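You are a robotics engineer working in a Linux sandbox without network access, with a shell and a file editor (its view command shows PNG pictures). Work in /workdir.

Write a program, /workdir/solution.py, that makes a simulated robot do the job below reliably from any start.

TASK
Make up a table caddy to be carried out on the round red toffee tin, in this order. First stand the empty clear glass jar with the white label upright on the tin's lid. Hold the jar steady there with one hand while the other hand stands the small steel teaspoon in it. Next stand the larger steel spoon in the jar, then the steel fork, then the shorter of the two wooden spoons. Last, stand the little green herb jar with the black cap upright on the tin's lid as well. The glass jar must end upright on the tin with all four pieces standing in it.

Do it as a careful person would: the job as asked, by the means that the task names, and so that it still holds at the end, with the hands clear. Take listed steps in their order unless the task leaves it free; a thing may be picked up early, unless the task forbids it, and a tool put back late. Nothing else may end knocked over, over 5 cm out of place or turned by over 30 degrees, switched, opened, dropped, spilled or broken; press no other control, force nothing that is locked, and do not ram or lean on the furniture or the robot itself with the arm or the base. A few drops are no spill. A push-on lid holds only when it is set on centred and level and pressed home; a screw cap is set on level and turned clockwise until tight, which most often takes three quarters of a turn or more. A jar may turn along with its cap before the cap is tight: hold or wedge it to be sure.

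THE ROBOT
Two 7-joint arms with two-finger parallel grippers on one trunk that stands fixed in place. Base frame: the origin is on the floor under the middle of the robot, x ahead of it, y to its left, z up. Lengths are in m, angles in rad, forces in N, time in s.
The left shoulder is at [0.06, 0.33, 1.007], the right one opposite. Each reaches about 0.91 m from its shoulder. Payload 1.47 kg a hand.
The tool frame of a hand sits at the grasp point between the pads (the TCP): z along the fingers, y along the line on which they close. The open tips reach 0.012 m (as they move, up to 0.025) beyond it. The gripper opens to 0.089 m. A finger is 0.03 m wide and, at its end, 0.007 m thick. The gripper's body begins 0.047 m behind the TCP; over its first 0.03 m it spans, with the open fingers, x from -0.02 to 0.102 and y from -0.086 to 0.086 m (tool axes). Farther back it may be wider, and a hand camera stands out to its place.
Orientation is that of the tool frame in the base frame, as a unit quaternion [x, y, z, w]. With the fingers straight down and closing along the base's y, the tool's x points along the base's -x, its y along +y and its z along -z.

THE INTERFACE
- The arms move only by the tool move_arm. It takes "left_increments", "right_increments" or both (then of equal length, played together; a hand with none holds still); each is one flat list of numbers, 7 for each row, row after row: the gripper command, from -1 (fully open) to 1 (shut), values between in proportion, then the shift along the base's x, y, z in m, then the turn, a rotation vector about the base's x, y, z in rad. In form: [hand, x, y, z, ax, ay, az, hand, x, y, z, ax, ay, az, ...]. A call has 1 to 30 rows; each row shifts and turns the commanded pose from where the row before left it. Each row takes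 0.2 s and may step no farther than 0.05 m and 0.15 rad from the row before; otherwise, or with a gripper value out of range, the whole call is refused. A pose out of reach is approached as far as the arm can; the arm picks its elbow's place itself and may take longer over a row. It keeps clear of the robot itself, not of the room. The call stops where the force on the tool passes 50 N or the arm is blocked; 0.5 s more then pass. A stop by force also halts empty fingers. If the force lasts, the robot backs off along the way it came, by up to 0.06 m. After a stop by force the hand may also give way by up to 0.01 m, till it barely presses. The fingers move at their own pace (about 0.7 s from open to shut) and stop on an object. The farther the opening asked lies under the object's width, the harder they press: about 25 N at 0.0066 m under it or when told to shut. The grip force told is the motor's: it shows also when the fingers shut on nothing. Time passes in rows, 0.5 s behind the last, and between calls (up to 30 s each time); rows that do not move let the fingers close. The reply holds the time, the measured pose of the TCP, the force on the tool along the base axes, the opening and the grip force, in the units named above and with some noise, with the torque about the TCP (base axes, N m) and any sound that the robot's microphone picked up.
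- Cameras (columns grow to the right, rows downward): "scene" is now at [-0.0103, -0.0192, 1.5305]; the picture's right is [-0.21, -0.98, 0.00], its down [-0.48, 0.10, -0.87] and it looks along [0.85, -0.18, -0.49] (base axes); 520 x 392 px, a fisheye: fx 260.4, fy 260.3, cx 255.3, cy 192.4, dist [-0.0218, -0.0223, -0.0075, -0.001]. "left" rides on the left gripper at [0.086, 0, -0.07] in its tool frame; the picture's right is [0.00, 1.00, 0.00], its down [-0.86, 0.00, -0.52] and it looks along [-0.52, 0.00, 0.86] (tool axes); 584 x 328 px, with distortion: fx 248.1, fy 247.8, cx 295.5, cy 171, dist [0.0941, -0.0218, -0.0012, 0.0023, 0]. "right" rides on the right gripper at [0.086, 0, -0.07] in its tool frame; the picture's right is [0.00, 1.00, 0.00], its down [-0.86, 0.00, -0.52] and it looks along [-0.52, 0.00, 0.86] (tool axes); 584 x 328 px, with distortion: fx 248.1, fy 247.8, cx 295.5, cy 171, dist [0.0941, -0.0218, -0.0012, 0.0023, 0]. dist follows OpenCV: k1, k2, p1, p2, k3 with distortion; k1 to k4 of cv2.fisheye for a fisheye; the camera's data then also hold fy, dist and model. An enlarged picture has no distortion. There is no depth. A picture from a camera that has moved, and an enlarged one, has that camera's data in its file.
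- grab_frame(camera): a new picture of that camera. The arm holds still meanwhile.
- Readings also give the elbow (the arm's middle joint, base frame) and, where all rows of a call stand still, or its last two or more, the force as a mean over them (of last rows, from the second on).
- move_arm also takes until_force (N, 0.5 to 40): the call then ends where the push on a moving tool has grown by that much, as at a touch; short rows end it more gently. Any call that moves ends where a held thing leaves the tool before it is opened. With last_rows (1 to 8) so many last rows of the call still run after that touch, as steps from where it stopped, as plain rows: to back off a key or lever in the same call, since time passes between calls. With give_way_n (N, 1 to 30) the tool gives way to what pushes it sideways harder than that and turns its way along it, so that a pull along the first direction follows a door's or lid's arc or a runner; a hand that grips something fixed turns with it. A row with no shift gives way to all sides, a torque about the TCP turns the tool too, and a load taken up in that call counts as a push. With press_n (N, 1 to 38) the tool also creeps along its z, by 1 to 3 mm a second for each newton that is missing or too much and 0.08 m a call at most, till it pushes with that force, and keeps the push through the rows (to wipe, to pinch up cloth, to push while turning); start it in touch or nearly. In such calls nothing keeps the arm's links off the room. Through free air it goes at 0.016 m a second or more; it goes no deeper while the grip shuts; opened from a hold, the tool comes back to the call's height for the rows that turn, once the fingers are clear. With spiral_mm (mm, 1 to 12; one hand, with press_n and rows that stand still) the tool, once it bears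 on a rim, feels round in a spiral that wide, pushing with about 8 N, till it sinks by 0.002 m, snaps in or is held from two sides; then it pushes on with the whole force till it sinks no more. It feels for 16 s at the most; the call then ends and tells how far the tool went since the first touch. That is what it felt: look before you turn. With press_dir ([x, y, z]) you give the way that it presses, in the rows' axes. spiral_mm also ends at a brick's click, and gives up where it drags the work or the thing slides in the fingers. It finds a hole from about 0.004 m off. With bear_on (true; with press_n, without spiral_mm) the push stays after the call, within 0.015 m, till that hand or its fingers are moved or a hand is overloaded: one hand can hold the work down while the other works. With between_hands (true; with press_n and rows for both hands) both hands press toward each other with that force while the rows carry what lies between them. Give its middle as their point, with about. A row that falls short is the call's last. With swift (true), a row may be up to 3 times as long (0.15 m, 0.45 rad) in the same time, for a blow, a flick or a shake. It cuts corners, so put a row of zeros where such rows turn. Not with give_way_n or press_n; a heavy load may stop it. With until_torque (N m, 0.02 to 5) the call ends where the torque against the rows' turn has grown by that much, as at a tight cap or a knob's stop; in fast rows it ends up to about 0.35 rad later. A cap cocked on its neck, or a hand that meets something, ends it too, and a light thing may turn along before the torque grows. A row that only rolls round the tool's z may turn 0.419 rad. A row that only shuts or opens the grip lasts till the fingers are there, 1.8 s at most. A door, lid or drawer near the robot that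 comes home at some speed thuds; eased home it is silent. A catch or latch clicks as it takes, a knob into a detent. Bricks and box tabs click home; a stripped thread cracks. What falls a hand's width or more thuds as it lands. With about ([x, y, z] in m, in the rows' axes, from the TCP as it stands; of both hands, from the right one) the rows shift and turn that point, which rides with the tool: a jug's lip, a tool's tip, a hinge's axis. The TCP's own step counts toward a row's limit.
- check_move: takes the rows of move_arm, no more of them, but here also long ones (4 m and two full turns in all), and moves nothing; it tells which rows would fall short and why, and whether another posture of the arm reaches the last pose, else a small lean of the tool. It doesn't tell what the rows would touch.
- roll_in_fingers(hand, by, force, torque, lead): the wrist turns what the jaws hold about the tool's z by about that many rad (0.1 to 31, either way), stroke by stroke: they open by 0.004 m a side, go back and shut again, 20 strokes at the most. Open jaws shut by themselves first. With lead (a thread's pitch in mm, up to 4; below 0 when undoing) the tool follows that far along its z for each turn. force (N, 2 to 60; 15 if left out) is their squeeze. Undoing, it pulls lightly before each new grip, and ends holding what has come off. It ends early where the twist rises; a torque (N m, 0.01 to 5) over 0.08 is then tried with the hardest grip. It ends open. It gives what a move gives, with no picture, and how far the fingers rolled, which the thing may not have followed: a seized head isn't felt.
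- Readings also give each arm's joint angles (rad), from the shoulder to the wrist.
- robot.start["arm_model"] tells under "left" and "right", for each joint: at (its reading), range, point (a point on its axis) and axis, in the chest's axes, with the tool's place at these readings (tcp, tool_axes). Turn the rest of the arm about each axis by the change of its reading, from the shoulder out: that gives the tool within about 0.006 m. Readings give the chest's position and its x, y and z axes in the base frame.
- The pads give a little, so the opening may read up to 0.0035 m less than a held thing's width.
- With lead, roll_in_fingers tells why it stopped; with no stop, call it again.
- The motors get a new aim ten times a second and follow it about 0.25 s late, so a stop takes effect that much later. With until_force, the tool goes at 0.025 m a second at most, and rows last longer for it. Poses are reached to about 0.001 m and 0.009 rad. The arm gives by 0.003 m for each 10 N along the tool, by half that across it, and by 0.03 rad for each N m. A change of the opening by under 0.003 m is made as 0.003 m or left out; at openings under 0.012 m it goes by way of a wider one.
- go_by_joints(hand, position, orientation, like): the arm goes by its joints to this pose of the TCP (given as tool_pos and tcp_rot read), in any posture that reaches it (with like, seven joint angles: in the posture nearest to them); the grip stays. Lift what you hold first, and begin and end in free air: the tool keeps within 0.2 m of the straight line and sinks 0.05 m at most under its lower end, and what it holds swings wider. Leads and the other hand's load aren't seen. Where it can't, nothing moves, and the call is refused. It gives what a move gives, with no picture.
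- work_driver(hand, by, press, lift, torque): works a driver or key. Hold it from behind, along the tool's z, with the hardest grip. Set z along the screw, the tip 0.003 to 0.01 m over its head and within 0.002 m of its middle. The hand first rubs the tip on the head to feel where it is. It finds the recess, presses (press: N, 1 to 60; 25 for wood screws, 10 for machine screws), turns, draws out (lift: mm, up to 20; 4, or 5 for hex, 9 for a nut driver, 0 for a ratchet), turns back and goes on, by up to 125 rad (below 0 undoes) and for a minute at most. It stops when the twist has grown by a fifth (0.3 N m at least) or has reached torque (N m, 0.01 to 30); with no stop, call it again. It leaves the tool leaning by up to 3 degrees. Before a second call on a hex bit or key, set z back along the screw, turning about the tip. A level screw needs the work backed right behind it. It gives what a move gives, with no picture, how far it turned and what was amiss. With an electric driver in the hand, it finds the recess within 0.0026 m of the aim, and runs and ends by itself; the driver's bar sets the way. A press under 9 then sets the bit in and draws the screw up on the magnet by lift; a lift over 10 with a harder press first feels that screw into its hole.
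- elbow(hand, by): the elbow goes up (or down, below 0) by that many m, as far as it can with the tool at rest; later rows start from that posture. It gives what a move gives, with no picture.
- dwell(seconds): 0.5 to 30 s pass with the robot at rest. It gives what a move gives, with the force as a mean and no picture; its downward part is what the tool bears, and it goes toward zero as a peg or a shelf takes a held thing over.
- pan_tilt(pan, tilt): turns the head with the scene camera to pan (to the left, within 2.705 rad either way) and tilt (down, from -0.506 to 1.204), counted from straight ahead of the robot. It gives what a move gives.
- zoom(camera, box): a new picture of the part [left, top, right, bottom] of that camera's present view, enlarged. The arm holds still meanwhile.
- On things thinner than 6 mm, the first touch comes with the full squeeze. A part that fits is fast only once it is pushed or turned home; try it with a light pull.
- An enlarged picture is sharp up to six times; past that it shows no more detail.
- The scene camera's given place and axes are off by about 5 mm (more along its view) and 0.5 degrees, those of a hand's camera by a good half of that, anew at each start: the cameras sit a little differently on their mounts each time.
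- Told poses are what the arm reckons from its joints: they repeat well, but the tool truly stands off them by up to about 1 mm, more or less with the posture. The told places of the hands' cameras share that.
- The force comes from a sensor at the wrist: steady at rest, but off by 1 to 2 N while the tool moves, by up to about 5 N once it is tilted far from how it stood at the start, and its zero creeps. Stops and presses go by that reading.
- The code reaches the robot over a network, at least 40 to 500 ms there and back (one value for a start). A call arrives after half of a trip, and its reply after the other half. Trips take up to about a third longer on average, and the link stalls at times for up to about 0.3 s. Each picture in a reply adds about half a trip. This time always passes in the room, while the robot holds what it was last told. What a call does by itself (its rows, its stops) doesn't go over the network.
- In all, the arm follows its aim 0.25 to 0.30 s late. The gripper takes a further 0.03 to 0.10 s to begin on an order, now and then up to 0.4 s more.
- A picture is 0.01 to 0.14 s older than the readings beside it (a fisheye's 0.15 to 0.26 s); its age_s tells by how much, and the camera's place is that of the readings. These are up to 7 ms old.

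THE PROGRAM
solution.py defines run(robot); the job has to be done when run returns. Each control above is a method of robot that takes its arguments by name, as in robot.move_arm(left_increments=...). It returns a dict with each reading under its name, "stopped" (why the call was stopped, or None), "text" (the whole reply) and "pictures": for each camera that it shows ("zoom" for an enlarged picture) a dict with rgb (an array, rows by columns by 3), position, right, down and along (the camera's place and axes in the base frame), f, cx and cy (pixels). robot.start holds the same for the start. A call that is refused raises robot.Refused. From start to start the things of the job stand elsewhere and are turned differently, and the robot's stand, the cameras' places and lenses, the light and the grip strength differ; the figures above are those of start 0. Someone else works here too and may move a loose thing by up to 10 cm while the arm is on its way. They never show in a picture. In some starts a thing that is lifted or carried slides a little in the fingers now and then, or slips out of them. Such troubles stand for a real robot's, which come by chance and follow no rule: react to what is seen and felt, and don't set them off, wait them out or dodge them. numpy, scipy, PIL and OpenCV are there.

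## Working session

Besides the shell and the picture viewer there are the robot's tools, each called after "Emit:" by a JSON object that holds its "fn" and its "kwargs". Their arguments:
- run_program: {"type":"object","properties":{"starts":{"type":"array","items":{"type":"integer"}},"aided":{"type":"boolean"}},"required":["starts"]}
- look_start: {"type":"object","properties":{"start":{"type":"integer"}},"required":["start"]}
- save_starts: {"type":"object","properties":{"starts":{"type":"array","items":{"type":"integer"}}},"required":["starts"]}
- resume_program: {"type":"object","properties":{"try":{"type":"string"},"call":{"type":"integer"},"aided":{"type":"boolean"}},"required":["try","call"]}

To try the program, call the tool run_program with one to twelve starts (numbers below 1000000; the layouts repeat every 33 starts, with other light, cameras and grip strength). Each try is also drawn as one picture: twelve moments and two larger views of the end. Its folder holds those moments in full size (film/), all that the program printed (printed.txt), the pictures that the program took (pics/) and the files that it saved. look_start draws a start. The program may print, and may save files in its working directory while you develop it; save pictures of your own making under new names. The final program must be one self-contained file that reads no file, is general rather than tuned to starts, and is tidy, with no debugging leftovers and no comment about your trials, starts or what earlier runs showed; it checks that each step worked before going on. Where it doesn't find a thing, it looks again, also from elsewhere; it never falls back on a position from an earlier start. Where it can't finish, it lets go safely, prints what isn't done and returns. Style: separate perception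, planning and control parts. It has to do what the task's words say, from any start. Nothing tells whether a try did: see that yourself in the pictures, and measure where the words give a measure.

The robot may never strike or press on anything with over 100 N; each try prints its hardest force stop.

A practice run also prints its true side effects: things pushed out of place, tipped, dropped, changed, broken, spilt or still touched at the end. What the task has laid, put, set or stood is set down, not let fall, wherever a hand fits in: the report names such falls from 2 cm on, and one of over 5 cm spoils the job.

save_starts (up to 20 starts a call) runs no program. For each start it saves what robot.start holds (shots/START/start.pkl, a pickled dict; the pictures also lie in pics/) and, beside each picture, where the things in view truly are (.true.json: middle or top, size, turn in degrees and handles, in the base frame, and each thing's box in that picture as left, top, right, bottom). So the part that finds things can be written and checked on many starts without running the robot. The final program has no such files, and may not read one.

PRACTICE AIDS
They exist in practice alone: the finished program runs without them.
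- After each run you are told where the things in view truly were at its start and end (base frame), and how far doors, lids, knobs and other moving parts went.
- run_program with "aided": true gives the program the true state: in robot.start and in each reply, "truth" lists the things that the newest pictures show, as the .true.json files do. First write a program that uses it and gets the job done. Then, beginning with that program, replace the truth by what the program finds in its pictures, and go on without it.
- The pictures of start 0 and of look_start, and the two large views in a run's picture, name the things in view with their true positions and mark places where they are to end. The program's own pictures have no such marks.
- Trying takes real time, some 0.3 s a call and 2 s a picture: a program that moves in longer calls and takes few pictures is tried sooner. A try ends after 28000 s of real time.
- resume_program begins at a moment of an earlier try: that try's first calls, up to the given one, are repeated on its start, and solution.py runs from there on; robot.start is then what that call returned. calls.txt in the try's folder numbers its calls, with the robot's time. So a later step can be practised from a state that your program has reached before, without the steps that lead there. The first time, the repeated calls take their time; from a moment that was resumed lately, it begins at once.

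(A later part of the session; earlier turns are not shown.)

```bash
cd /workdir; wc -l src/*; cat src/e_job.py
```

```text
  308 src/a_head.py
  513 src/b_see.py
  163 src/b_see2.py
  386 src/c_plan.py
  204 src/d_control.py
  402 src/e_job.py
 1976 total


# ======================================================================================
# The job
# ======================================================================================

STEPS = (GLASS, *KINDS, HERB)
TRIES_A_STEP, MOST_ROUNDS = 10, 45
LOOK_HEIGHT = WORKTOP + 0.36
NEAR_LOOKOUTS = ((0.66, -0.15), (0.52, -0.16), (0.5, 0.22))
FAR_LOOKOUTS = ((0.68, -0.34), (0.48, -0.38), (0.42, -0.12), (0.5, 0.02), (0.48, 0.36))


class Caddy:
    """Each round looks at the worktop afresh and takes the first step that is not done."""

    def __init__(self, robot):
        self.link = Link(robot)
        self.left, self.right = Arm(self.link, "left"), Arm(self.link, "right")
        self.sight = Sight(self.link)
        self.things = {}          # where each thing was last seen, by its shape or kind
        self.seen = set()         # those that were seen in this round
        self.in_jar = []          # the pieces that stand in the jar
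        self.lid_view = None      # the head's view of the lid at the beginning of the round
        self.carried = None       # the piece that was picked up in the last round
        self.signs = set()        # what speaks for its being in the jar
        self.tries = []           # the step of each round
        self.holds = {step: [] for step in STEPS}       # the grips that have been tried
        self.in_vain = []         # the sightings that have come to nothing since a thing was last in the fingers
        self.slid = set()         # the pieces that have been slid into the open

    # ---------------------------------------------------------------- what is known

    def others(self, what):
        return [thing for other, thing in self.things.items() if other is not what]

    def standing(self, but=None):
        """What has been seen in this round, other than cutlery."""
        return [thing for thing in self.others(but) if not isinstance(thing, Piece) and thing.what in self.seen]

    def posts(self, without=None):
        """All known things but one as obstacles; for a piece, those that stand out over where it lies."""
        level = self.things[without].spot[2] if isinstance(without, Kind) else WORKTOP
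        posts = [entry for thing in self.others(without) for entry in thing.posts() if entry[4] > level]
        return posts + (contents_posts(self.things[GLASS], self.in_jar) if self.in_jar else [])

    def note(self, thing):
        if thing is not None:
            self.things[thing.what] = thing
            self.seen.add(thing.what)

    def note_moved(self, kind, shift=0.0):
        """The fingers have had the piece, so the sighting was true, and it will lie somewhere new."""
        self.things[kind] = replace(shifted(self.things[kind], shift), is_new=True)
        self.in_vain.clear()

    def is_done(self, step):
        if isinstance(step, Kind):
            return step in self.in_jar
        if not {TIN, step} <= self.seen or not stands_on(self.things[step], self.things[TIN]):
            return False
        return step is HERB or bool(self.in_jar) or apart(self.things[GLASS].spot, glass_seat(self.things[TIN])) < 0.016

    def arms_for(self, spot):
        """The arm on that side of the tin, and the other one."""
        middle = self.things[TIN].spot[1] if TIN in self.things else 0.0
        return (self.left, self.right) if spot[1] > middle + 0.04 else (self.right, self.left)

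    def planned(self, purpose, planner, arm, *arguments):
        """A plan from where the arm is, or else from its rest posture."""
        plan = planner(arm, *arguments)
        if plan is None and not arm.is_parked:
            arm.park()
            plan = planner(arm, *arguments)
        if plan is None:
            raise NoWay(f"there is no way to {purpose}")
        return plan

    # ---------------------------------------------------------------- looking

    def survey(self):
        """Take stock with the head while both hands are out of the way."""
        self.sight.scan()
        self.seen, last_lid_view = set(), self.lid_view
        self.make_out(TIN)
        if not self.find(TIN):
            raise Setback("the toffee tin is not to be seen")
        self.clear_hands()
        self.note(find_rim(self.sight.head_views[0]))
        self.lid_view = self.sight.look_at_lid(self.things[TIN])
        for shape in (SALT, HERB, GLASS):
            self.make_out(shape, fallen=shape is HERB and bool(self.holds[HERB]))
        carried, self.carried = self.carried, None
        if carried and newly_in_jar(self.lid_view.against(last_lid_view), carried, self.things[GLASS]) > 0.42:
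            self.add_sign(carried, "shows in the jar")

    def make_out(self, shape, fallen=False):
        """Note a vessel if this round's pictures show it. If it has not moved, its place is known better already."""
        known, vessel = self.things.get(shape), self.sight.vessel(shape, self.standing(shape), fallen, self.in_vain)
        self.note(known if known and vessel and agree(known, vessel, 0.005) else vessel)

    def add_sign(self, kind, sign):
        """A piece counts as standing in the jar once two things speak for it."""
        self.signs.add(sign)
        if len(self.signs) >= 2:
            self.in_jar.append(kind)
            self.things.pop(kind, None)
            self.signs = set()

    def go_over(self, arm, spot, height):
        """Bring the hand's camera to over a spot, with the other hand out of the way."""
        (self.left if arm is self.right else self.right).park()
        arm.set_opening(FULL_OPENING)
        arm.go(*self.planned("look from above", plan_look, arm, spot, height, self.posts()).reach)

    def look_from(self, lookouts):
        """Tells whether any of them was in reach."""
        count = len(self.sight.hand_views)
        for spot in lookouts:
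            arm, _ = self.arms_for(spot)
            with suppress(NoWay):
                self.go_over(arm, spot, LOOK_HEIGHT)
                self.sight.look_with(arm)
        return len(self.sight.hand_views) > count

    def make_out_pieces(self, wanted, anywhere):
        """Note the pieces that this round's pictures show. The wanted one is believed only after a look from above it."""
        lying, vessels = {kind: self.things.get(kind) for kind in KINDS if kind not in self.in_jar}, self.standing()
        for _ in range(3):
            fits = self.sight.pieces(wanted, lying, vessels, anywhere, self.in_vain)
            rating, piece = fits.get(wanted, best_of([]))
            if rating < 0.0 or self.sight.has_been_over(piece.spot) or not self.look_from([piece.spot]):
                break
        for fit in fits.values():
            if self.sight.bears_out(fit, vessels):
                self.note(fit.thing)

    def find(self, what):
        """Look with the hands' cameras: where the thing was last seen, then from ever more lookouts.
        The more sightings have come to nothing, the more widely it looks before it believes another."""
        last = [self.things[what].spot] if what in self.things else []
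        doubts = min(sum(thing.what is what for thing in self.in_vain), 2)
        for stage, lookouts in enumerate((last, NEAR_LOOKOUTS, FAR_LOOKOUTS)):
            if what in self.seen or not len(lookouts):
                continue
            self.look_from(lookouts)
            if stage < doubts:
                continue
            if isinstance(what, Shape):
                self.make_out(what, fallen=bool(self.holds.get(what)))
            if isinstance(what, Kind) or not any(kind in self.things for kind in KINDS):
                self.make_out_pieces(what, anywhere=stage > 0)
        return what in self.seen

    def look_closely(self, arm, what, from_above=False):
        """The thing as the hand's camera sees it now, close to where it was."""
        thing = self.sight.close_look(arm, self.things[what], self.standing(what), from_above)
        if thing is None:
            raise Setback(f"the {what.name} is not where it was seen")
        return thing

    def look_down_on(self, arm, shape):
        jar = self.things[shape]
        self.go_over(arm, jar.spot, max(jar.hull()[:, 2].max() + 0.2, LOOK_HEIGHT))
        self.note(self.look_closely(arm, shape, from_above=True))

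    def check_tin(self, *arms):
        """An arm may hide the tin from the head, so its own camera looks too."""
        tin = self.things[TIN]
        if any(has_moved(view, tin) for view in [self.sight.close_up(tin.on_axis(0.1), 0.17), *map(self.sight.hand_view, arms)]):
            raise Setback("the tin has moved")

    def check_glass(self, within):
        """Follow the jar on the lid if it has shifted by no more than that."""
        known = self.things[GLASS]
        before, now = refined(self.lid_view, known).thing, self.sight.on_lid_now(known, (self.left, self.right))
        shift = np.inf if now is None else min(apart(now.spot, known.spot), apart(now.spot, before.spot))
        if shift > within:
            raise Setback("the glass jar has moved")
        if shift > 0.007:
            self.note(now)

    def align_head(self):
        """Let a hand see the tin too, and take its word for where that is."""
        tin = self.things[TIN]
        self.go_over(self.right, tin.spot, LOOK_HEIGHT)
        truly = self.look_closely(self.right, TIN)
        self.right.park()
        self.check_tin()
        self.sight.align_head(tin.on_axis(TIN.height), truly.on_axis(TIN.height))
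        self.note(truly)

    # ---------------------------------------------------------------- the jars

    def correction(self, arm, shape):
        """How far a last look on the way in moves the grip. The glass jar all but fills the jaws, and
        its place is known better from above, so for it that look only tells whether it is still there."""
        shift = self.look_closely(arm, shape).spot - self.things[shape].spot
        return shift * (shape is not GLASS)

    def stand_jar(self, arm, shape, seat, bearings):
        """Grip the jar, bring it to over its seat and lower it till it meets the lid."""
        self.in_vain.append(self.things[shape])
        if self.things[shape].period:
            self.look_down_on(arm, shape)
        plan = self.planned(f"the {shape.name}", plan_jar, arm, self.things[shape], seat, bearings,
                            self.posts(shape), self.holds[shape])
        high, hover, grip = plan.reach
        self.holds[shape].append(grip)
        arm.set_opening(jar_opening(shape))
        arm.go(high)
        arm.go(hover, step=0.02)
        shift = self.correction(arm, shape)
        arm.clear_height = hover.point[2] + 0.015
        arm.creep(hover.moved(shift), grip.moved(shift))
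        arm.take(2 * shape.radius - 0.005, 2 * shape.radius + 0.004, shape.name)
        self.in_vain.clear()
        arm.go(arm.pose.moved(0.015 * UP), plan.carry[0].moved(shift), *plan.carry[1:-2], step=0.022)
        arm.way_out = -0.07 * heading(plan.carry[-1].azimuth) if shape is HERB else None
        arm.go(*plan.carry[-2:], step=0.022)
        self.check_tin(arm)
        if not arm.feel(arm.pose.moved(-(CARRY_GAP + 0.012) * UP), force=4.0):
            raise Setback(f"the {shape.name} did not meet the lid")
        arm.let_go()
        arm.clear_height = LID + shape.height + 0.045
        self.things[shape] = Vessel(shape, seat, arm.pose.azimuth)

    def stand_glass(self):
        arm, _ = self.arms_for(self.things[GLASS].spot)
        self.stand_jar(arm, GLASS, glass_seat(self.things[TIN]), -arm.sign * deg([0, 12, 24, 85, 100]))

    def stand_herb(self):
        arm, _ = self.arms_for(self.things[HERB].spot)
        glass = self.things[GLASS]
        seat = herb_seat(self.things[TIN], glass, arm.sign)
        self.stand_jar(arm, HERB, seat, azimuth_of(glass.spot - seat) + deg([0, 15, -15]))

    # ---------------------------------------------------------------- the cutlery

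    def steady_glass(self, arm):
        high, back, grip = self.planned("steady the glass jar", plan_steadying, arm, self.things[GLASS]).reach
        arm.go(high)
        arm.raise_elbow()
        arm.go(back)
        self.sight.look_at_lid(self.things[TIN])
        self.check_glass(0.007)
        arm.way_out = -0.09 * heading(grip.azimuth)
        arm.creep(grip)
        arm.take(2 * GLASS.radius - 0.005, 2 * GLASS.radius + 0.004, GLASS.name)

    def hover_over(self, arm, kind, plan):
        """Go to over the piece, look at it once more, and give the hover and grip poses for it."""
        arm.set_opening(PINCH_OPENING)
        arm.go(plan.reach[0])
        arm.creep(plan.reach[1])
        self.note(self.look_closely(arm, kind))
        return plan.pinch.reach(self.things[kind], arm.pose.azimuth)

    def slide_into_the_open(self, arm, kind):
        is_free = self.sight.open_worktop(self.standing())
        plan = self.planned(f"the {kind.name}", plan_slide, arm, self.things[kind], self.posts(kind), is_free)
        hover, press = self.hover_over(arm, kind, plan)
        arm.set_opening(0.0)
        if not arm.feel(hover, press.moved(-0.004 * UP)) or arm.pose.point[2] > press.point[2] + 0.022:
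            raise Setback(f"the finger did not come down on the {kind.name}")
        shift = plan.carry[0].point - plan.reach[-1].point
        arm.move(arm.pose.moved(shift), step=0.008, press_n=4.0)
        self.note_moved(kind, shift)

    def pick_up_piece(self, arm, kind, plan):
        hover, grip = self.hover_over(arm, kind, plan)
        self.holds[kind].append(plan.pinch)
        arm.feel(hover, grip.moved(-0.006 * UP))
        if arm.pose.point[2] > grip.point[2] + 0.01:
            raise Setback(f"the fingers did not get down beside the {kind.name}")
        arm.take(2 * kind.profile(plan.pinch.along)[0] - 0.003, 0.016, f"{kind.name}'s handle")
        self.note_moved(kind)
        self.carried, self.signs = kind, set()
        arm.go(arm.pose.moved(0.015 * UP), arm.pose.at(plan.carry[0].point[2]), step=0.02)
        return plan.pinch.held_spine(self.things[kind])

    def fetch_teaspoon(self, arm, other, plan):
        """The other hand takes hold of the jar first, unless it would be in the way of the pinch."""
        self.look_down_on(other, GLASS)
        other.park()
        way = plan.carry[1:]
        if apart(plan.reach[-1].point, self.things[GLASS].spot) > 0.13:
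            self.steady_glass(other)
        spine = self.pick_up_piece(arm, TEASPOON, plan)
        if not other.trail:
            arm.go(*way[:2])
            self.steady_glass(other)
            way = way[2:]
        arm.go(*way)
        return spine

    def measure_held_piece(self, arm, kind, spine):
        """Learn from the head's view how the piece now sits in the fingers."""
        before = self.sight.lid_view
        rating, spine = fit_held(self.sight.look_at_lid(self.things[TIN]).against(before), arm.pose, kind, spine)
        if rating < 0.4:
            raise Setback(f"the {kind.name} is not to be seen in the fingers")
        if np.linalg.norm(spine[0, :2]) < GLASS.height - 0.025:
            raise Setback(f"the {kind.name} is held too short to reach the jar's floor")
        return spine

    def lower_into_jar(self, arm, kind, spine):
        """Feel down to the jar's floor, at another place if something is in the way. The hand does
        not fit into the jar, so it is enough if the foot is near the floor when the fingers meet the rim."""
        azimuth = arm.pose.azimuth
        for aside in (0.0, 0.01, -0.01):
            entry = entry_poses(self.things[GLASS], azimuth, spine, aside)
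            arm.go(entry[0], step=0.015)
            arm.way_out = -0.05 * heading(azimuth) + 0.02 * UP
            arm.feel(*entry[1:])
            is_at_rim = arm.pose.point[2] < LID + GLASS.height + 0.028
            if arm.pose.to_base(spine[0])[2] < LID + (0.042 if is_at_rim else 0.03):
                return
        raise Setback(f"the {kind.name} did not go down to the jar's floor")

    def stand_piece(self, kind):
        self.in_vain.append(self.things[kind])
        arm, other = self.arms_for(self.things[kind].spot)
        other.park()
        if kind is TEASPOON:
            arm.park()
        try:
            plan = self.planned(f"the {kind.name}", plan_piece, arm, self.things[kind], self.things[GLASS],
                                self.posts(kind), 0.001 if kind in self.slid else 0.005, self.holds[kind])
        except NoWay:
            self.slid.add(kind)
            self.slide_into_the_open(arm, kind)
            return
        if kind is TEASPOON:
            spine = self.fetch_teaspoon(arm, other, plan)
        else:
            spine = self.pick_up_piece(arm, kind, plan)
            arm.go(*plan.carry[1:])
        spine = self.measure_held_piece(arm, kind, spine)
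        if kind is not TEASPOON:
            self.check_glass(0.025)
        try:
            self.lower_into_jar(arm, kind, spine)
            arm.let_go()
        finally:
            if not arm.trail:
                self.add_sign(kind, "left the fingers at the jar")

    # ---------------------------------------------------------------- the whole

    def clear_hands(self):
        """The hand that steadies the jar lets go last."""
        for arm in sorted((self.left, self.right), key=lambda arm: len(arm.trail) == 1):
            arm.park()

    def take_step(self, step):
        if isinstance(step, Kind) and not self.find(step):
            self.add_sign(step, "lies nowhere")
            if not self.is_done(step):
                raise Setback(f"the {step.name} is not to be seen")
        elif isinstance(step, Kind):
            self.stand_piece(step)
        elif step not in self.seen:
            raise Setback(f"the {step.name} is not to be seen")
        elif step is GLASS:
            self.stand_glass()
        else:
            self.stand_herb()

    def play_round(self):
        """Tells whether there is more to be done, and hope of doing it."""
        self.clear_hands()
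        self.survey()
        if self.sight.head_error is None:
            self.align_head()
            return True
        self.find(GLASS)
        self.find(HERB)
        step = next((step for step in STEPS if not self.is_done(step)), None)
        upset = step is GLASS and GLASS in self.seen and self.in_jar
        if step is None or upset or self.tries.count(step) >= TRIES_A_STEP:
            return False
        self.tries.append(step)
        self.take_step(step)
        return True

    def make(self):
        self.sight.turn_head()
        for _ in range(MOST_ROUNDS):
            try:
                if not self.play_round():
                    break
            except Setback as setback:
                print(f"Setback: {setback}.")
        with suppress(Setback):
            self.clear_hands()
        undone = [step.name for step in STEPS if not self.is_done(step)]
        print(f"Not in place: {', '.join(undone)}." if undone else "The caddy is made up.")


def run(robot):
    Caddy(robot).make()
```

```bash
cd /workdir; cat src/c_plan.py
```

```text
# ======================================================================================
# Planning
# ======================================================================================

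FULL_OPENING = 0.089
PINCH_OPENING = 0.030
ROW_STEP, ROW_TURN = 0.035, 0.125
LOOK_DOWN = 0.545         # the lean at which a hand's camera looks straight down
CAMERA = np.array([0.086, 0.0, -0.07])
STAND_LEAN = deg(76)      # a pinched piece then hangs 14 degrees off the vertical
PALM = -0.046             # the hand's body begins here, along the tool's z
TRAVEL = WORKTOP + 0.205  # at this height the hand passes over all that stands on the worktop
CARRY_GAP = 0.04          # a jar is carried this far over what it crosses, as it may slide in the fingers
SAFE_GAP = 0.012          # more room than this round the hand counts for nothing


def finger_reach(opening):
    """How far the finger tips stand beyond the TCP."""
    return float(np.interp(opening, [0.0, 0.035, 0.06, FULL_OPENING], [0.025, 0.025, 0.0215, 0.012]))


@lru_cache(maxsize=None)
def hand_points(opening):
    """Points on the outside of the hand and wrist, in the tool frame."""
    half, tip = opening / 2, finger_reach(opening)
    joint = np.array([half + 0.018, tip - 0.041])
    knuckle = np.array([np.interp(opening, [0.0, 0.023, FULL_OPENING], [0.056, 0.066, 0.088]),
                        np.interp(opening, [0.0, 0.023, FULL_OPENING], [-0.040, -0.045, -0.068])])
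    points = []
    for side in (-1, 1):
        for x in (-0.015, 0.0, 0.015):
            points += [(x, side * (half + out), tip - back)
                       for out, back in ((0.0, 0.0), (0.007, 0.0), (0.012, 0.014), (0.012, 0.028), (0.018, 0.041))]
        for x, share in product((-0.007, 0.007), (0.25, 0.5, 0.75, 1.0)):
            y, z = joint + share * (knuckle - joint)
            points.append((x, side * y, z))
        for z, depth in ((-0.047, 0.020), (-0.07, 0.025), (-0.095, 0.030), (-0.13, 0.037)):
            points += [(side * depth, y, z) for y in np.linspace(-0.052, 0.052, 5)]
        points += [(x, side * 0.015, z) for x, z in ((0.068, -0.064), (0.094, -0.048), (0.108, -0.072), (0.083, -0.090),
                                                     (0.06, -0.12), (-0.054, -0.078), (-0.054, -0.13))]
    for z, angle in product((-0.16, -0.2, -0.25, -0.29), np.arange(8) * np.pi / 4):
        points.append((0.046 * np.cos(angle), 0.046 * np.sin(angle), z))
    return np.array(points)


def steps_along(route, step=ROW_STEP, turn=ROW_TURN):
    """The poses, one for each row, that lead from the route's first pose through the others."""
    poses = []
    for a, b in zip(route, route[1:]):
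        rows = max(np.linalg.norm(b.point - a.point) / step, np.hypot(b.azimuth - a.azimuth, b.lean - a.lean) / turn)
        count = int(np.ceil(rows))
        poses += [Pose(a.point + t * (b.point - a.point), a.azimuth + t * (b.azimuth - a.azimuth),
                       a.lean + t * (b.lean - a.lean)) for t in np.arange(1, count + 1) / max(count, 1)]
    return poses or route[-1:]


def route_room(route, opening, posts, load=()):
    """The least room that the hand and its load (points of the tool frame) have along a route."""
    local = np.vstack([hand_points(opening), np.reshape(load, (-1, 3))])
    return room_round([pose.to_base(local) for pose in [route[0]] + steps_along(route, 0.02)], posts)


class Chain:
    """The arm's joints. The robot follows rows by the least joint motion, and so does this."""

    def __init__(self, start, side):
        model = start["arm_model"][side]
        origin, frame = np.array(start["chest position"]), np.array(start["chest axes"]).T
        self.zero, self.limits = np.array(model["at"]), np.array(model["range"])
        self.pivots = np.array(model["point"]) @ frame.T + origin
        self.axes = np.array(model["axis"]) @ frame.T
        self.axes /= np.linalg.norm(self.axes, axis=1, keepdims=True)
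        self.tcp = frame @ model["tcp"] + origin
        self.tool = Rotation.from_matrix(frame @ np.array(model["tool_axes"]).T).as_matrix()

    def forward(self, joints):
        """The TCP, the tool's axes and the Jacobian."""
        turned, shift, pivots, axes = np.eye(3), np.zeros(3), [], []
        turns = Rotation.from_rotvec(self.axes * (joints - self.zero)[:, None]).as_matrix()
        for pivot, axis, turn in zip(self.pivots, self.axes, turns):
            pivots.append(turned @ pivot + shift)
            axes.append(turned @ axis)
            shift = shift + turned @ (pivot - turn @ pivot)
            turned = turned @ turn
        tcp, axes = turned @ self.tcp + shift, np.array(axes)
        return tcp, turned @ self.tool, np.vstack([np.cross(axes, tcp - np.array(pivots)).T, axes.T])

    def solve(self, joints, pose, rounds=12):
        """The nearest joint angles that reach the pose, or None."""
        joints, wanted = np.array(joints, float), pose.axes
        for _ in range(rounds):
            tcp, axes, jacobian = self.forward(joints)
            error = np.r_[pose.point - tcp, turn_between(axes, wanted)]
            if np.linalg.norm(error) < 5e-4:
                return joints
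            for _ in range(2):
                change = jacobian.T @ np.linalg.solve(jacobian @ jacobian.T + 1e-5 * np.eye(6), error)
                at_stop = np.where(change > 0, joints >= self.limits[:, 1], joints <= self.limits[:, 0])
                if not at_stop.any():
                    break
                jacobian = jacobian * ~at_stop
            joints = np.clip(joints + change * min(1.0, 0.4 / np.abs(change).max()), *self.limits.T)
        return None

    def follow(self, joints, route):
        """The joint angles at the route's end, or None if it leads out of reach, folds the elbow
        to its stop or spins a joint."""
        for pose in steps_along(route):
            before, joints = joints, self.solve(joints, pose)
            if (joints is None or joints[3] > self.limits[3, 1] - 0.06
                    or (np.abs(joints - before) > [1.0, 1.0, 1.0, 0.45, 0.45, 0.45, 0.45]).any()):
                return None
        return joints


@dataclass(frozen=True, eq=False)
class Plan:
    """The way to a grip (high over it, hovering, the grip itself) and the way on with the load."""
    reach: list
    carry: list
    merit: float = 0.0
    pinch: "Pinch" = None


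def first_followable(arm, plans):
    """The best of the plans that the arm can follow from where it is."""
    for plan in sorted(plans, key=lambda plan: -plan.merit):
        if arm.chain.follow(arm.joints, [arm.pose] + plan.reach + plan.carry) is not None:
            return plan
    return None


def windings(azimuth):
    azimuth = nearest_angle(azimuth, 0.0)
    return [a for a in (azimuth, azimuth - 2 * np.pi, azimuth + 2 * np.pi) if abs(a) < deg(197)]


def camera_over(point, height, azimuth=0.0):
    """The pose from which the hand's camera looks straight down on a point."""
    return Pose(np.zeros(3), azimuth, LOOK_DOWN).placing(CAMERA, point + height * UP)


def plan_look(arm, spot, height, posts):
    """The way to where the hand's camera looks down on a spot from that height, or higher if need be."""
    plans, azimuth = [], nearest_angle(0.0, arm.pose.azimuth)
    for rise in np.arange(0.0, 0.13, 0.02):
        pose = camera_over(at_height(spot, height + rise), 0.0, azimuth)
        for way in ([pose], [arm.pose.at(max(pose.point[2], arm.pose.point[2])), pose]):
            room = route_room([arm.pose, *way], FULL_OPENING, posts)
            if room > 0.004:
                plans.append(Plan(way, [], min(room, 0.02) - 0.1 * rise - 0.001 * len(way)))
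    return first_followable(arm, plans)


def contents_posts(glass, kinds):
    """The room that pieces may take up above the jar's mouth, whichever way they lean."""
    longest = max((kind.length for kind in kinds), default=0.0)
    return [post(glass.on_axis(0.88 * along - 0.02), 0.47 * along - 0.022, 0.025)
            for along in np.arange(longest, 0.14, -0.025)]


def glass_seat(tin):
    """The glass jar stands a little to the left and back, which leaves room for the herb jar."""
    return at_height(tin.spot + 0.028 * heading(deg(65)), LID)


def herb_seat(tin, glass, sign):
    """Across the lid from the glass jar, on the side of the arm that brings it if there is room."""
    seats = [at_height(tin.spot + out * heading(angle), LID) for out in (0.057, 0.066) for angle in deg(np.arange(0, 360, 5))]
    return max(seats, key=lambda seat: min(apart(seat, glass.spot), 0.08) - 0.5 * apart(seat, tin.spot)
               + 0.02 * (seat - tin.spot) @ heading(sign * deg(115)))


def roomiest_way(start, end, opening, posts, load):
    """A way between two poses, straight or round one corner, and the room that it has."""
    line = end.point - start.point
    aside = np.cross(UP, line) / max(np.linalg.norm(line), 1e-6)
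    best = [start, end], min(route_room([start, end], opening, posts, load), SAFE_GAP)
    for swerve, share in product((-0.04, 0.04, -0.08, 0.08), (0.3, 0.6)):
        if best[1] < SAFE_GAP:
            way = [start, replace(start, point=start.point + share * line + swerve * aside), end]
            room = min(route_room(way, opening, posts, load), SAFE_GAP)
            best = (way, room) if room > best[1] + 0.002 else best
    return best


def jar_opening(shape):
    return min(2 * shape.radius + 0.028, FULL_OPENING)


def jar_grips(jar):
    """Grips across the jar's body, with the way down to each. An upright jar is taken from the
    side, as low as the palm allows. A fallen one is taken from above, the camera toward its top."""
    shape, grips = jar.shape, []
    if jar.fallen:
        for azimuth, lean, share in product(windings(jar.yaw), deg([-20, -10, 0, 10]), (0.45, 0.55, 0.65, 0.72)):
            depth = max(shape.radius, finger_reach(2 * shape.radius) + 0.008)
            grips.append(Pose(at_height(jar.on_axis(share * shape.height), jar.spot[2] + depth + 0.006), azimuth, lean))
    else:
        step = np.pi / 2 if shape.power > 2 else np.pi / 9
        azimuths = [a for a in nearest_angle(jar.yaw, 0.0, step) + step * np.arange(-6, 7) if abs(a) < deg(125)]
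        for azimuth, lean in product(azimuths, deg([72, 62, 50, 36])):
            options = [Pose(jar.on_axis(height) - 0.007 * heading(azimuth), azimuth, lean)
                       for height in np.arange(0.47, 0.85, 0.03) * shape.height]
            grips += [grip for grip in options if grip.to_tool(jar.hull())[:, 2].min() > PALM][:1]
    top = jar.hull()[:, 2].max()
    return [[grip.at(max(top + 0.03, LID + 0.03)), grip] for grip in grips]


def over_seat(grip, jar, seat, azimuth):
    """The pose in which the gripped jar hangs upright, a little over the seat."""
    bearing = Pose(np.zeros(3), azimuth, grip.lean + (np.pi / 2 if jar.fallen else 0.0))
    return bearing.placing(grip.to_tool(jar.foot), seat + CARRY_GAP * UP)


def plan_jar(arm, jar, seat, bearings, posts, tried):
    """Grip a jar and carry it to over its seat, where the hand is to have one of the bearings.
    Grips like those that were tried count for less."""
    shape, opening, rated = jar.shape, jar_opening(jar.shape), []
    for reach in jar_grips(jar):
        grip = reach[-1]
        room = route_room(reach, opening, posts)
        # What stands at the back of the worktop is not known, so the hand should hardly reach past the jar there.
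        overhang = grip.to_base(hand_points(opening))[:, 0].max() - max(jar.hull()[:, 0].max(), seat[0] + 0.12)
        security = 0.0 if jar.fallen else 0.25 * (jar.spot[2] + 0.47 * shape.height - grip.point[2])
        poise = -0.02 * max(grip.lean + deg(10), 0.0) if jar.fallen else 0.004 * grip.lean
        swing = min(abs(grip.azimuth - bearing) for bearing in bearings)
        repeats = sum(abs(grip.azimuth - other.azimuth) < 0.1 for other in tried)
        if room > -0.002:
            rated.append((min(3 * room - 0.012, room, SAFE_GAP) - 0.3 * max(overhang, 0.0)
                          + security + poise - 0.003 * swing - 0.002 * repeats, reach))
    for _, (hover, grip) in sorted(rated, key=lambda entry: -entry[0]):
        plans, load = [], grip.to_tool(jar.hull())
        lifted = grip.moved((max(seat[2] - jar.spot[2], 0.0) + CARRY_GAP + 0.02 * jar.fallen) * UP)
        for bearing in bearings:
            over = over_seat(grip, jar, seat, bearing)
            near = over.moved(-0.03 * heading(bearing))
            way, room = roomiest_way(lifted, near, 2 * shape.radius, posts, load)
            if room > 0.002:
                plans.append(Plan([hover.at(max(hover.point[2], TRAVEL)), hover, grip], [*way, over],
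                                  room - 0.004 * abs(bearing - grip.azimuth)))
        plan = first_followable(arm, plans)
        if plan:
            return plan
    return None


def plan_steadying(arm, glass):
    """Come in level from the arm's own side and take the jar low, so that its mouth stays free."""
    plans = []
    azimuth = nearest_angle(glass.yaw, -arm.sign * deg(75), np.pi / 2)
    for lean in deg([85, 80]):
        grip = Pose(glass.spot + 0.047 * UP - 0.006 * heading(azimuth), azimuth, lean)
        back = grip.moved(-0.07 * heading(azimuth))
        plans.append(Plan([back.moved(0.08 * UP - 0.06 * heading(azimuth)), back, grip], [], lean))
    return first_followable(arm, plans)


@dataclass(frozen=True)
class Pinch:
    """How the finger tips meet a lying piece: where along it, how far the hand leans (which lifts
    its camera over a neighbour) and how far it is turned off the piece's line."""
    along: float
    lean: float = 0.0
    turn: float = 0.0

    def pose(self, piece, near=None):
        """The hand's pose with the finger tips on the surface, wound like the azimuth given."""
        azimuth = piece.yaw + np.pi + self.turn
        bearing = Pose(np.zeros(3), azimuth if near is None else nearest_angle(azimuth, near), self.lean)
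        tip = np.array([0.0, 0.0, finger_reach(0.0)])
        return bearing.placing(tip, at_height(piece.spine(self.along), piece.spot[2] + 0.015 * abs(np.sin(self.lean))))

    def reach(self, piece, near=None):
        grip = self.pose(piece, near)
        return [grip.at(max(grip.point[2] + 0.085, LID + 0.035)), grip]

    def held_spine(self, piece):
        """The piece's middle line in the tool frame, foot first."""
        return self.pose(piece).to_tool(piece.spine(np.linspace(0.0, piece.kind.length, 9)))


def hanging(spine, azimuth, foot):
    """The pose in which a piece (its spine given in the tool frame) hangs with its foot there."""
    upward = spine[-1] - spine[0]
    lean = np.clip(STAND_LEAN + np.arctan2(upward[2] - 0.01, upward[0]), deg(-15), deg(88))
    return Pose(np.zeros(3), azimuth, lean).placing(spine[0], foot)


def carrying_ways(grip, glass, azimuth, spine):
    """Ways from a pinch to where the piece hangs over the jar, each with a cost. While the hand
    turns, the piece stays low and well in from the worktop's edge."""
    over = hanging(spine, azimuth, glass.on_axis(GLASS.height + 0.042))
    side = -np.sign(azimuth)
    place = glass.spot + [0.01, side * np.clip(side * (grip.point[1] - glass.spot[1]), 0.21, 0.3), 0.0]
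    for height, share in product((0.09, 0.13, 0.18), (0.85, 0.5, 1.0)):
        lifted = grip.moved(height * UP)
        turning = [Pose(at_height(place, lifted.point[2]), grip.azimuth + part * (azimuth - grip.azimuth), grip.lean)
                   for part in (0.2, share)]
        yield 0.03 * height + 0.002 * abs(share - 0.85), [lifted, *turning, over.moved(-0.07 * heading(azimuth)), over]


def entry_poses(glass, azimuth, spine, aside=0.0):
    """The way down into the jar. The foot goes down on the hand's side, so that the piece comes
    to lean away from the hand, clear of the next one."""
    axis = glass.spot + aside * heading(azimuth + np.pi / 2)
    return [hanging(spine, azimuth, axis - back * heading(azimuth) + height * UP)
            for back, height in ((0.004, GLASS.height + 0.022), (0.013, 0.06), (0.019, 0.0), (0.019, -0.025))]


def plan_piece(arm, piece, glass, posts, least_room, tried):
    """Pinch the handle from above, the camera on the side away from the foot, and turn the hand
    nearly level, so that the piece hangs foot down over the jar. Pinches that were tried come last."""
    pinches = []
    for (rank, along), lean in product(enumerate(piece.kind.grips), (0.0, 0.15, 0.3, -0.2, -0.4)):
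        pinch = Pinch(along, lean)
        room = route_room(pinch.reach(piece), PINCH_OPENING, posts)
        if room >= least_room:
            pinches.append((min(room, SAFE_GAP) - 0.003 * rank - 0.02 * abs(lean) - 0.002 * tried.count(pinch), pinch))
    for _, pinch in sorted(pinches, key=lambda entry: -entry[0]):
        plans, spine, load = [], pinch.held_spine(piece), pinch.pose(piece).to_tool(piece.hull())
        for azimuth, swing in product(windings(pinch.pose(piece).azimuth), deg([62, 72])):
            hover, grip = pinch.reach(piece, azimuth)
            high = grip.at(max(TRAVEL, hover.point[2]))
            coming = route_room([arm.pose, high], PINCH_OPENING, posts)
            for cost, carry in carrying_ways(grip, glass, -arm.sign * swing, spine):
                rooms = [coming, *(route_room(leg, 0.01, posts, load) for leg in (carry[:3], carry[2:4]))]
                merit = np.minimum(rooms, SAFE_GAP).sum() - cost - 0.01 * swing - 0.0005 * abs(azimuth - carry[-1].azimuth)
                plans.append(Plan([high, hover, grip], carry, merit, pinch))
        plan = first_followable(arm, plans)
        if plan:
            return plan
    return None


def useful_shifts(piece, posts, is_free):
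    """Shifts of a piece over open worktop after which there is room to pinch it, best first. It may
    brush other pieces on the way, but nothing that stands."""
    kind, shifts = piece.kind, []
    spine = piece.spine(np.linspace(0.0, kind.length, 12))
    spine_now_free = spine[is_free(spine)]
    standing = [entry for entry in posts if entry[4] > piece.spot[2] + 0.03]
    least = min(0.012, room_round(spine, standing) - 0.002)
    hands = [Pinch(along, lean).pose(piece).to_base(hand_points(PINCH_OPENING))
             for along, lean in product(kind.grips[:2], (0.0, 0.15))]
    for distance, direction in product(np.arange(0.02, 0.17, 0.015), np.arange(24) * np.pi / 12):
        shift = distance * heading(piece.yaw + direction)
        steps = np.linspace(0.0, 1.0, 9)[1:, None, None] * shift
        if is_free(np.reshape(spine_now_free + steps, (-1, 3))).all() and room_round(spine + steps, standing) > least:
            room = max(room_round(hand + shift, posts) for hand in hands)
            brushing = np.mean(clearances(spine + steps, posts) < 0.004)
            if room > 0.007:
                shifts.append((min(room, 0.025) - (0.12 + 2 * brushing) * distance - 0.004 * abs(np.sin(direction)), shift))
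    return sorted(shifts, key=lambda entry: -entry[0])


def plan_slide(arm, piece, posts, is_free):
    """Where there is no room for a pinch: press a finger tip on the piece and slide it into the open."""
    shifts = useful_shifts(piece, posts, is_free)
    for some, lean in product((shifts[:4], shifts[4:40:6]), (0.0, -0.25, 0.3)):
        plans = []
        for (merit, shift), share, turn in product(some, (0.45, 0.55, 0.35, 0.68), np.arange(8) * np.pi / 4):
            touch = Pinch(share * piece.kind.length, lean, turn)
            for azimuth in windings(touch.pose(piece).azimuth):
                hover, press = touch.reach(piece, azimuth)
                press = press.moved(0.008 * UP)
                reach = [hover.at(max(TRAVEL, hover.point[2])), hover, press]
                carry = [press.moved(shift), hover.moved(shift)]
                room = route_room(reach + carry, 0.0, posts)
                if room > 0.002:
                    plans.append(Plan(reach, carry, merit + min(room, SAFE_GAP) - 0.02 * abs(share - 0.45)
                                      - 0.001 * abs(azimuth) - 0.003 * abs(np.sin(2 * turn)), touch))
        plan = first_followable(arm, plans)
        if plan:
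            return plan
    return None


def plan_return(arm):
    """The way from free air to the rest pose: outward first, and round the wrist's dead centre."""
    pose, rest = arm.pose, arm.rest
    out = replace(pose, point=rest.point + [0.07, -arm.sign * 0.08, 0.03])
    halfway = replace(pose, point=(pose.point + out.point) / 2)
    ways = [[halfway, rest], [halfway, replace(out, lean=rest.lean), rest]]
    return next((way for way in ways if arm.chain.follow(arm.joints, [pose, *way]) is not None), [out])
```

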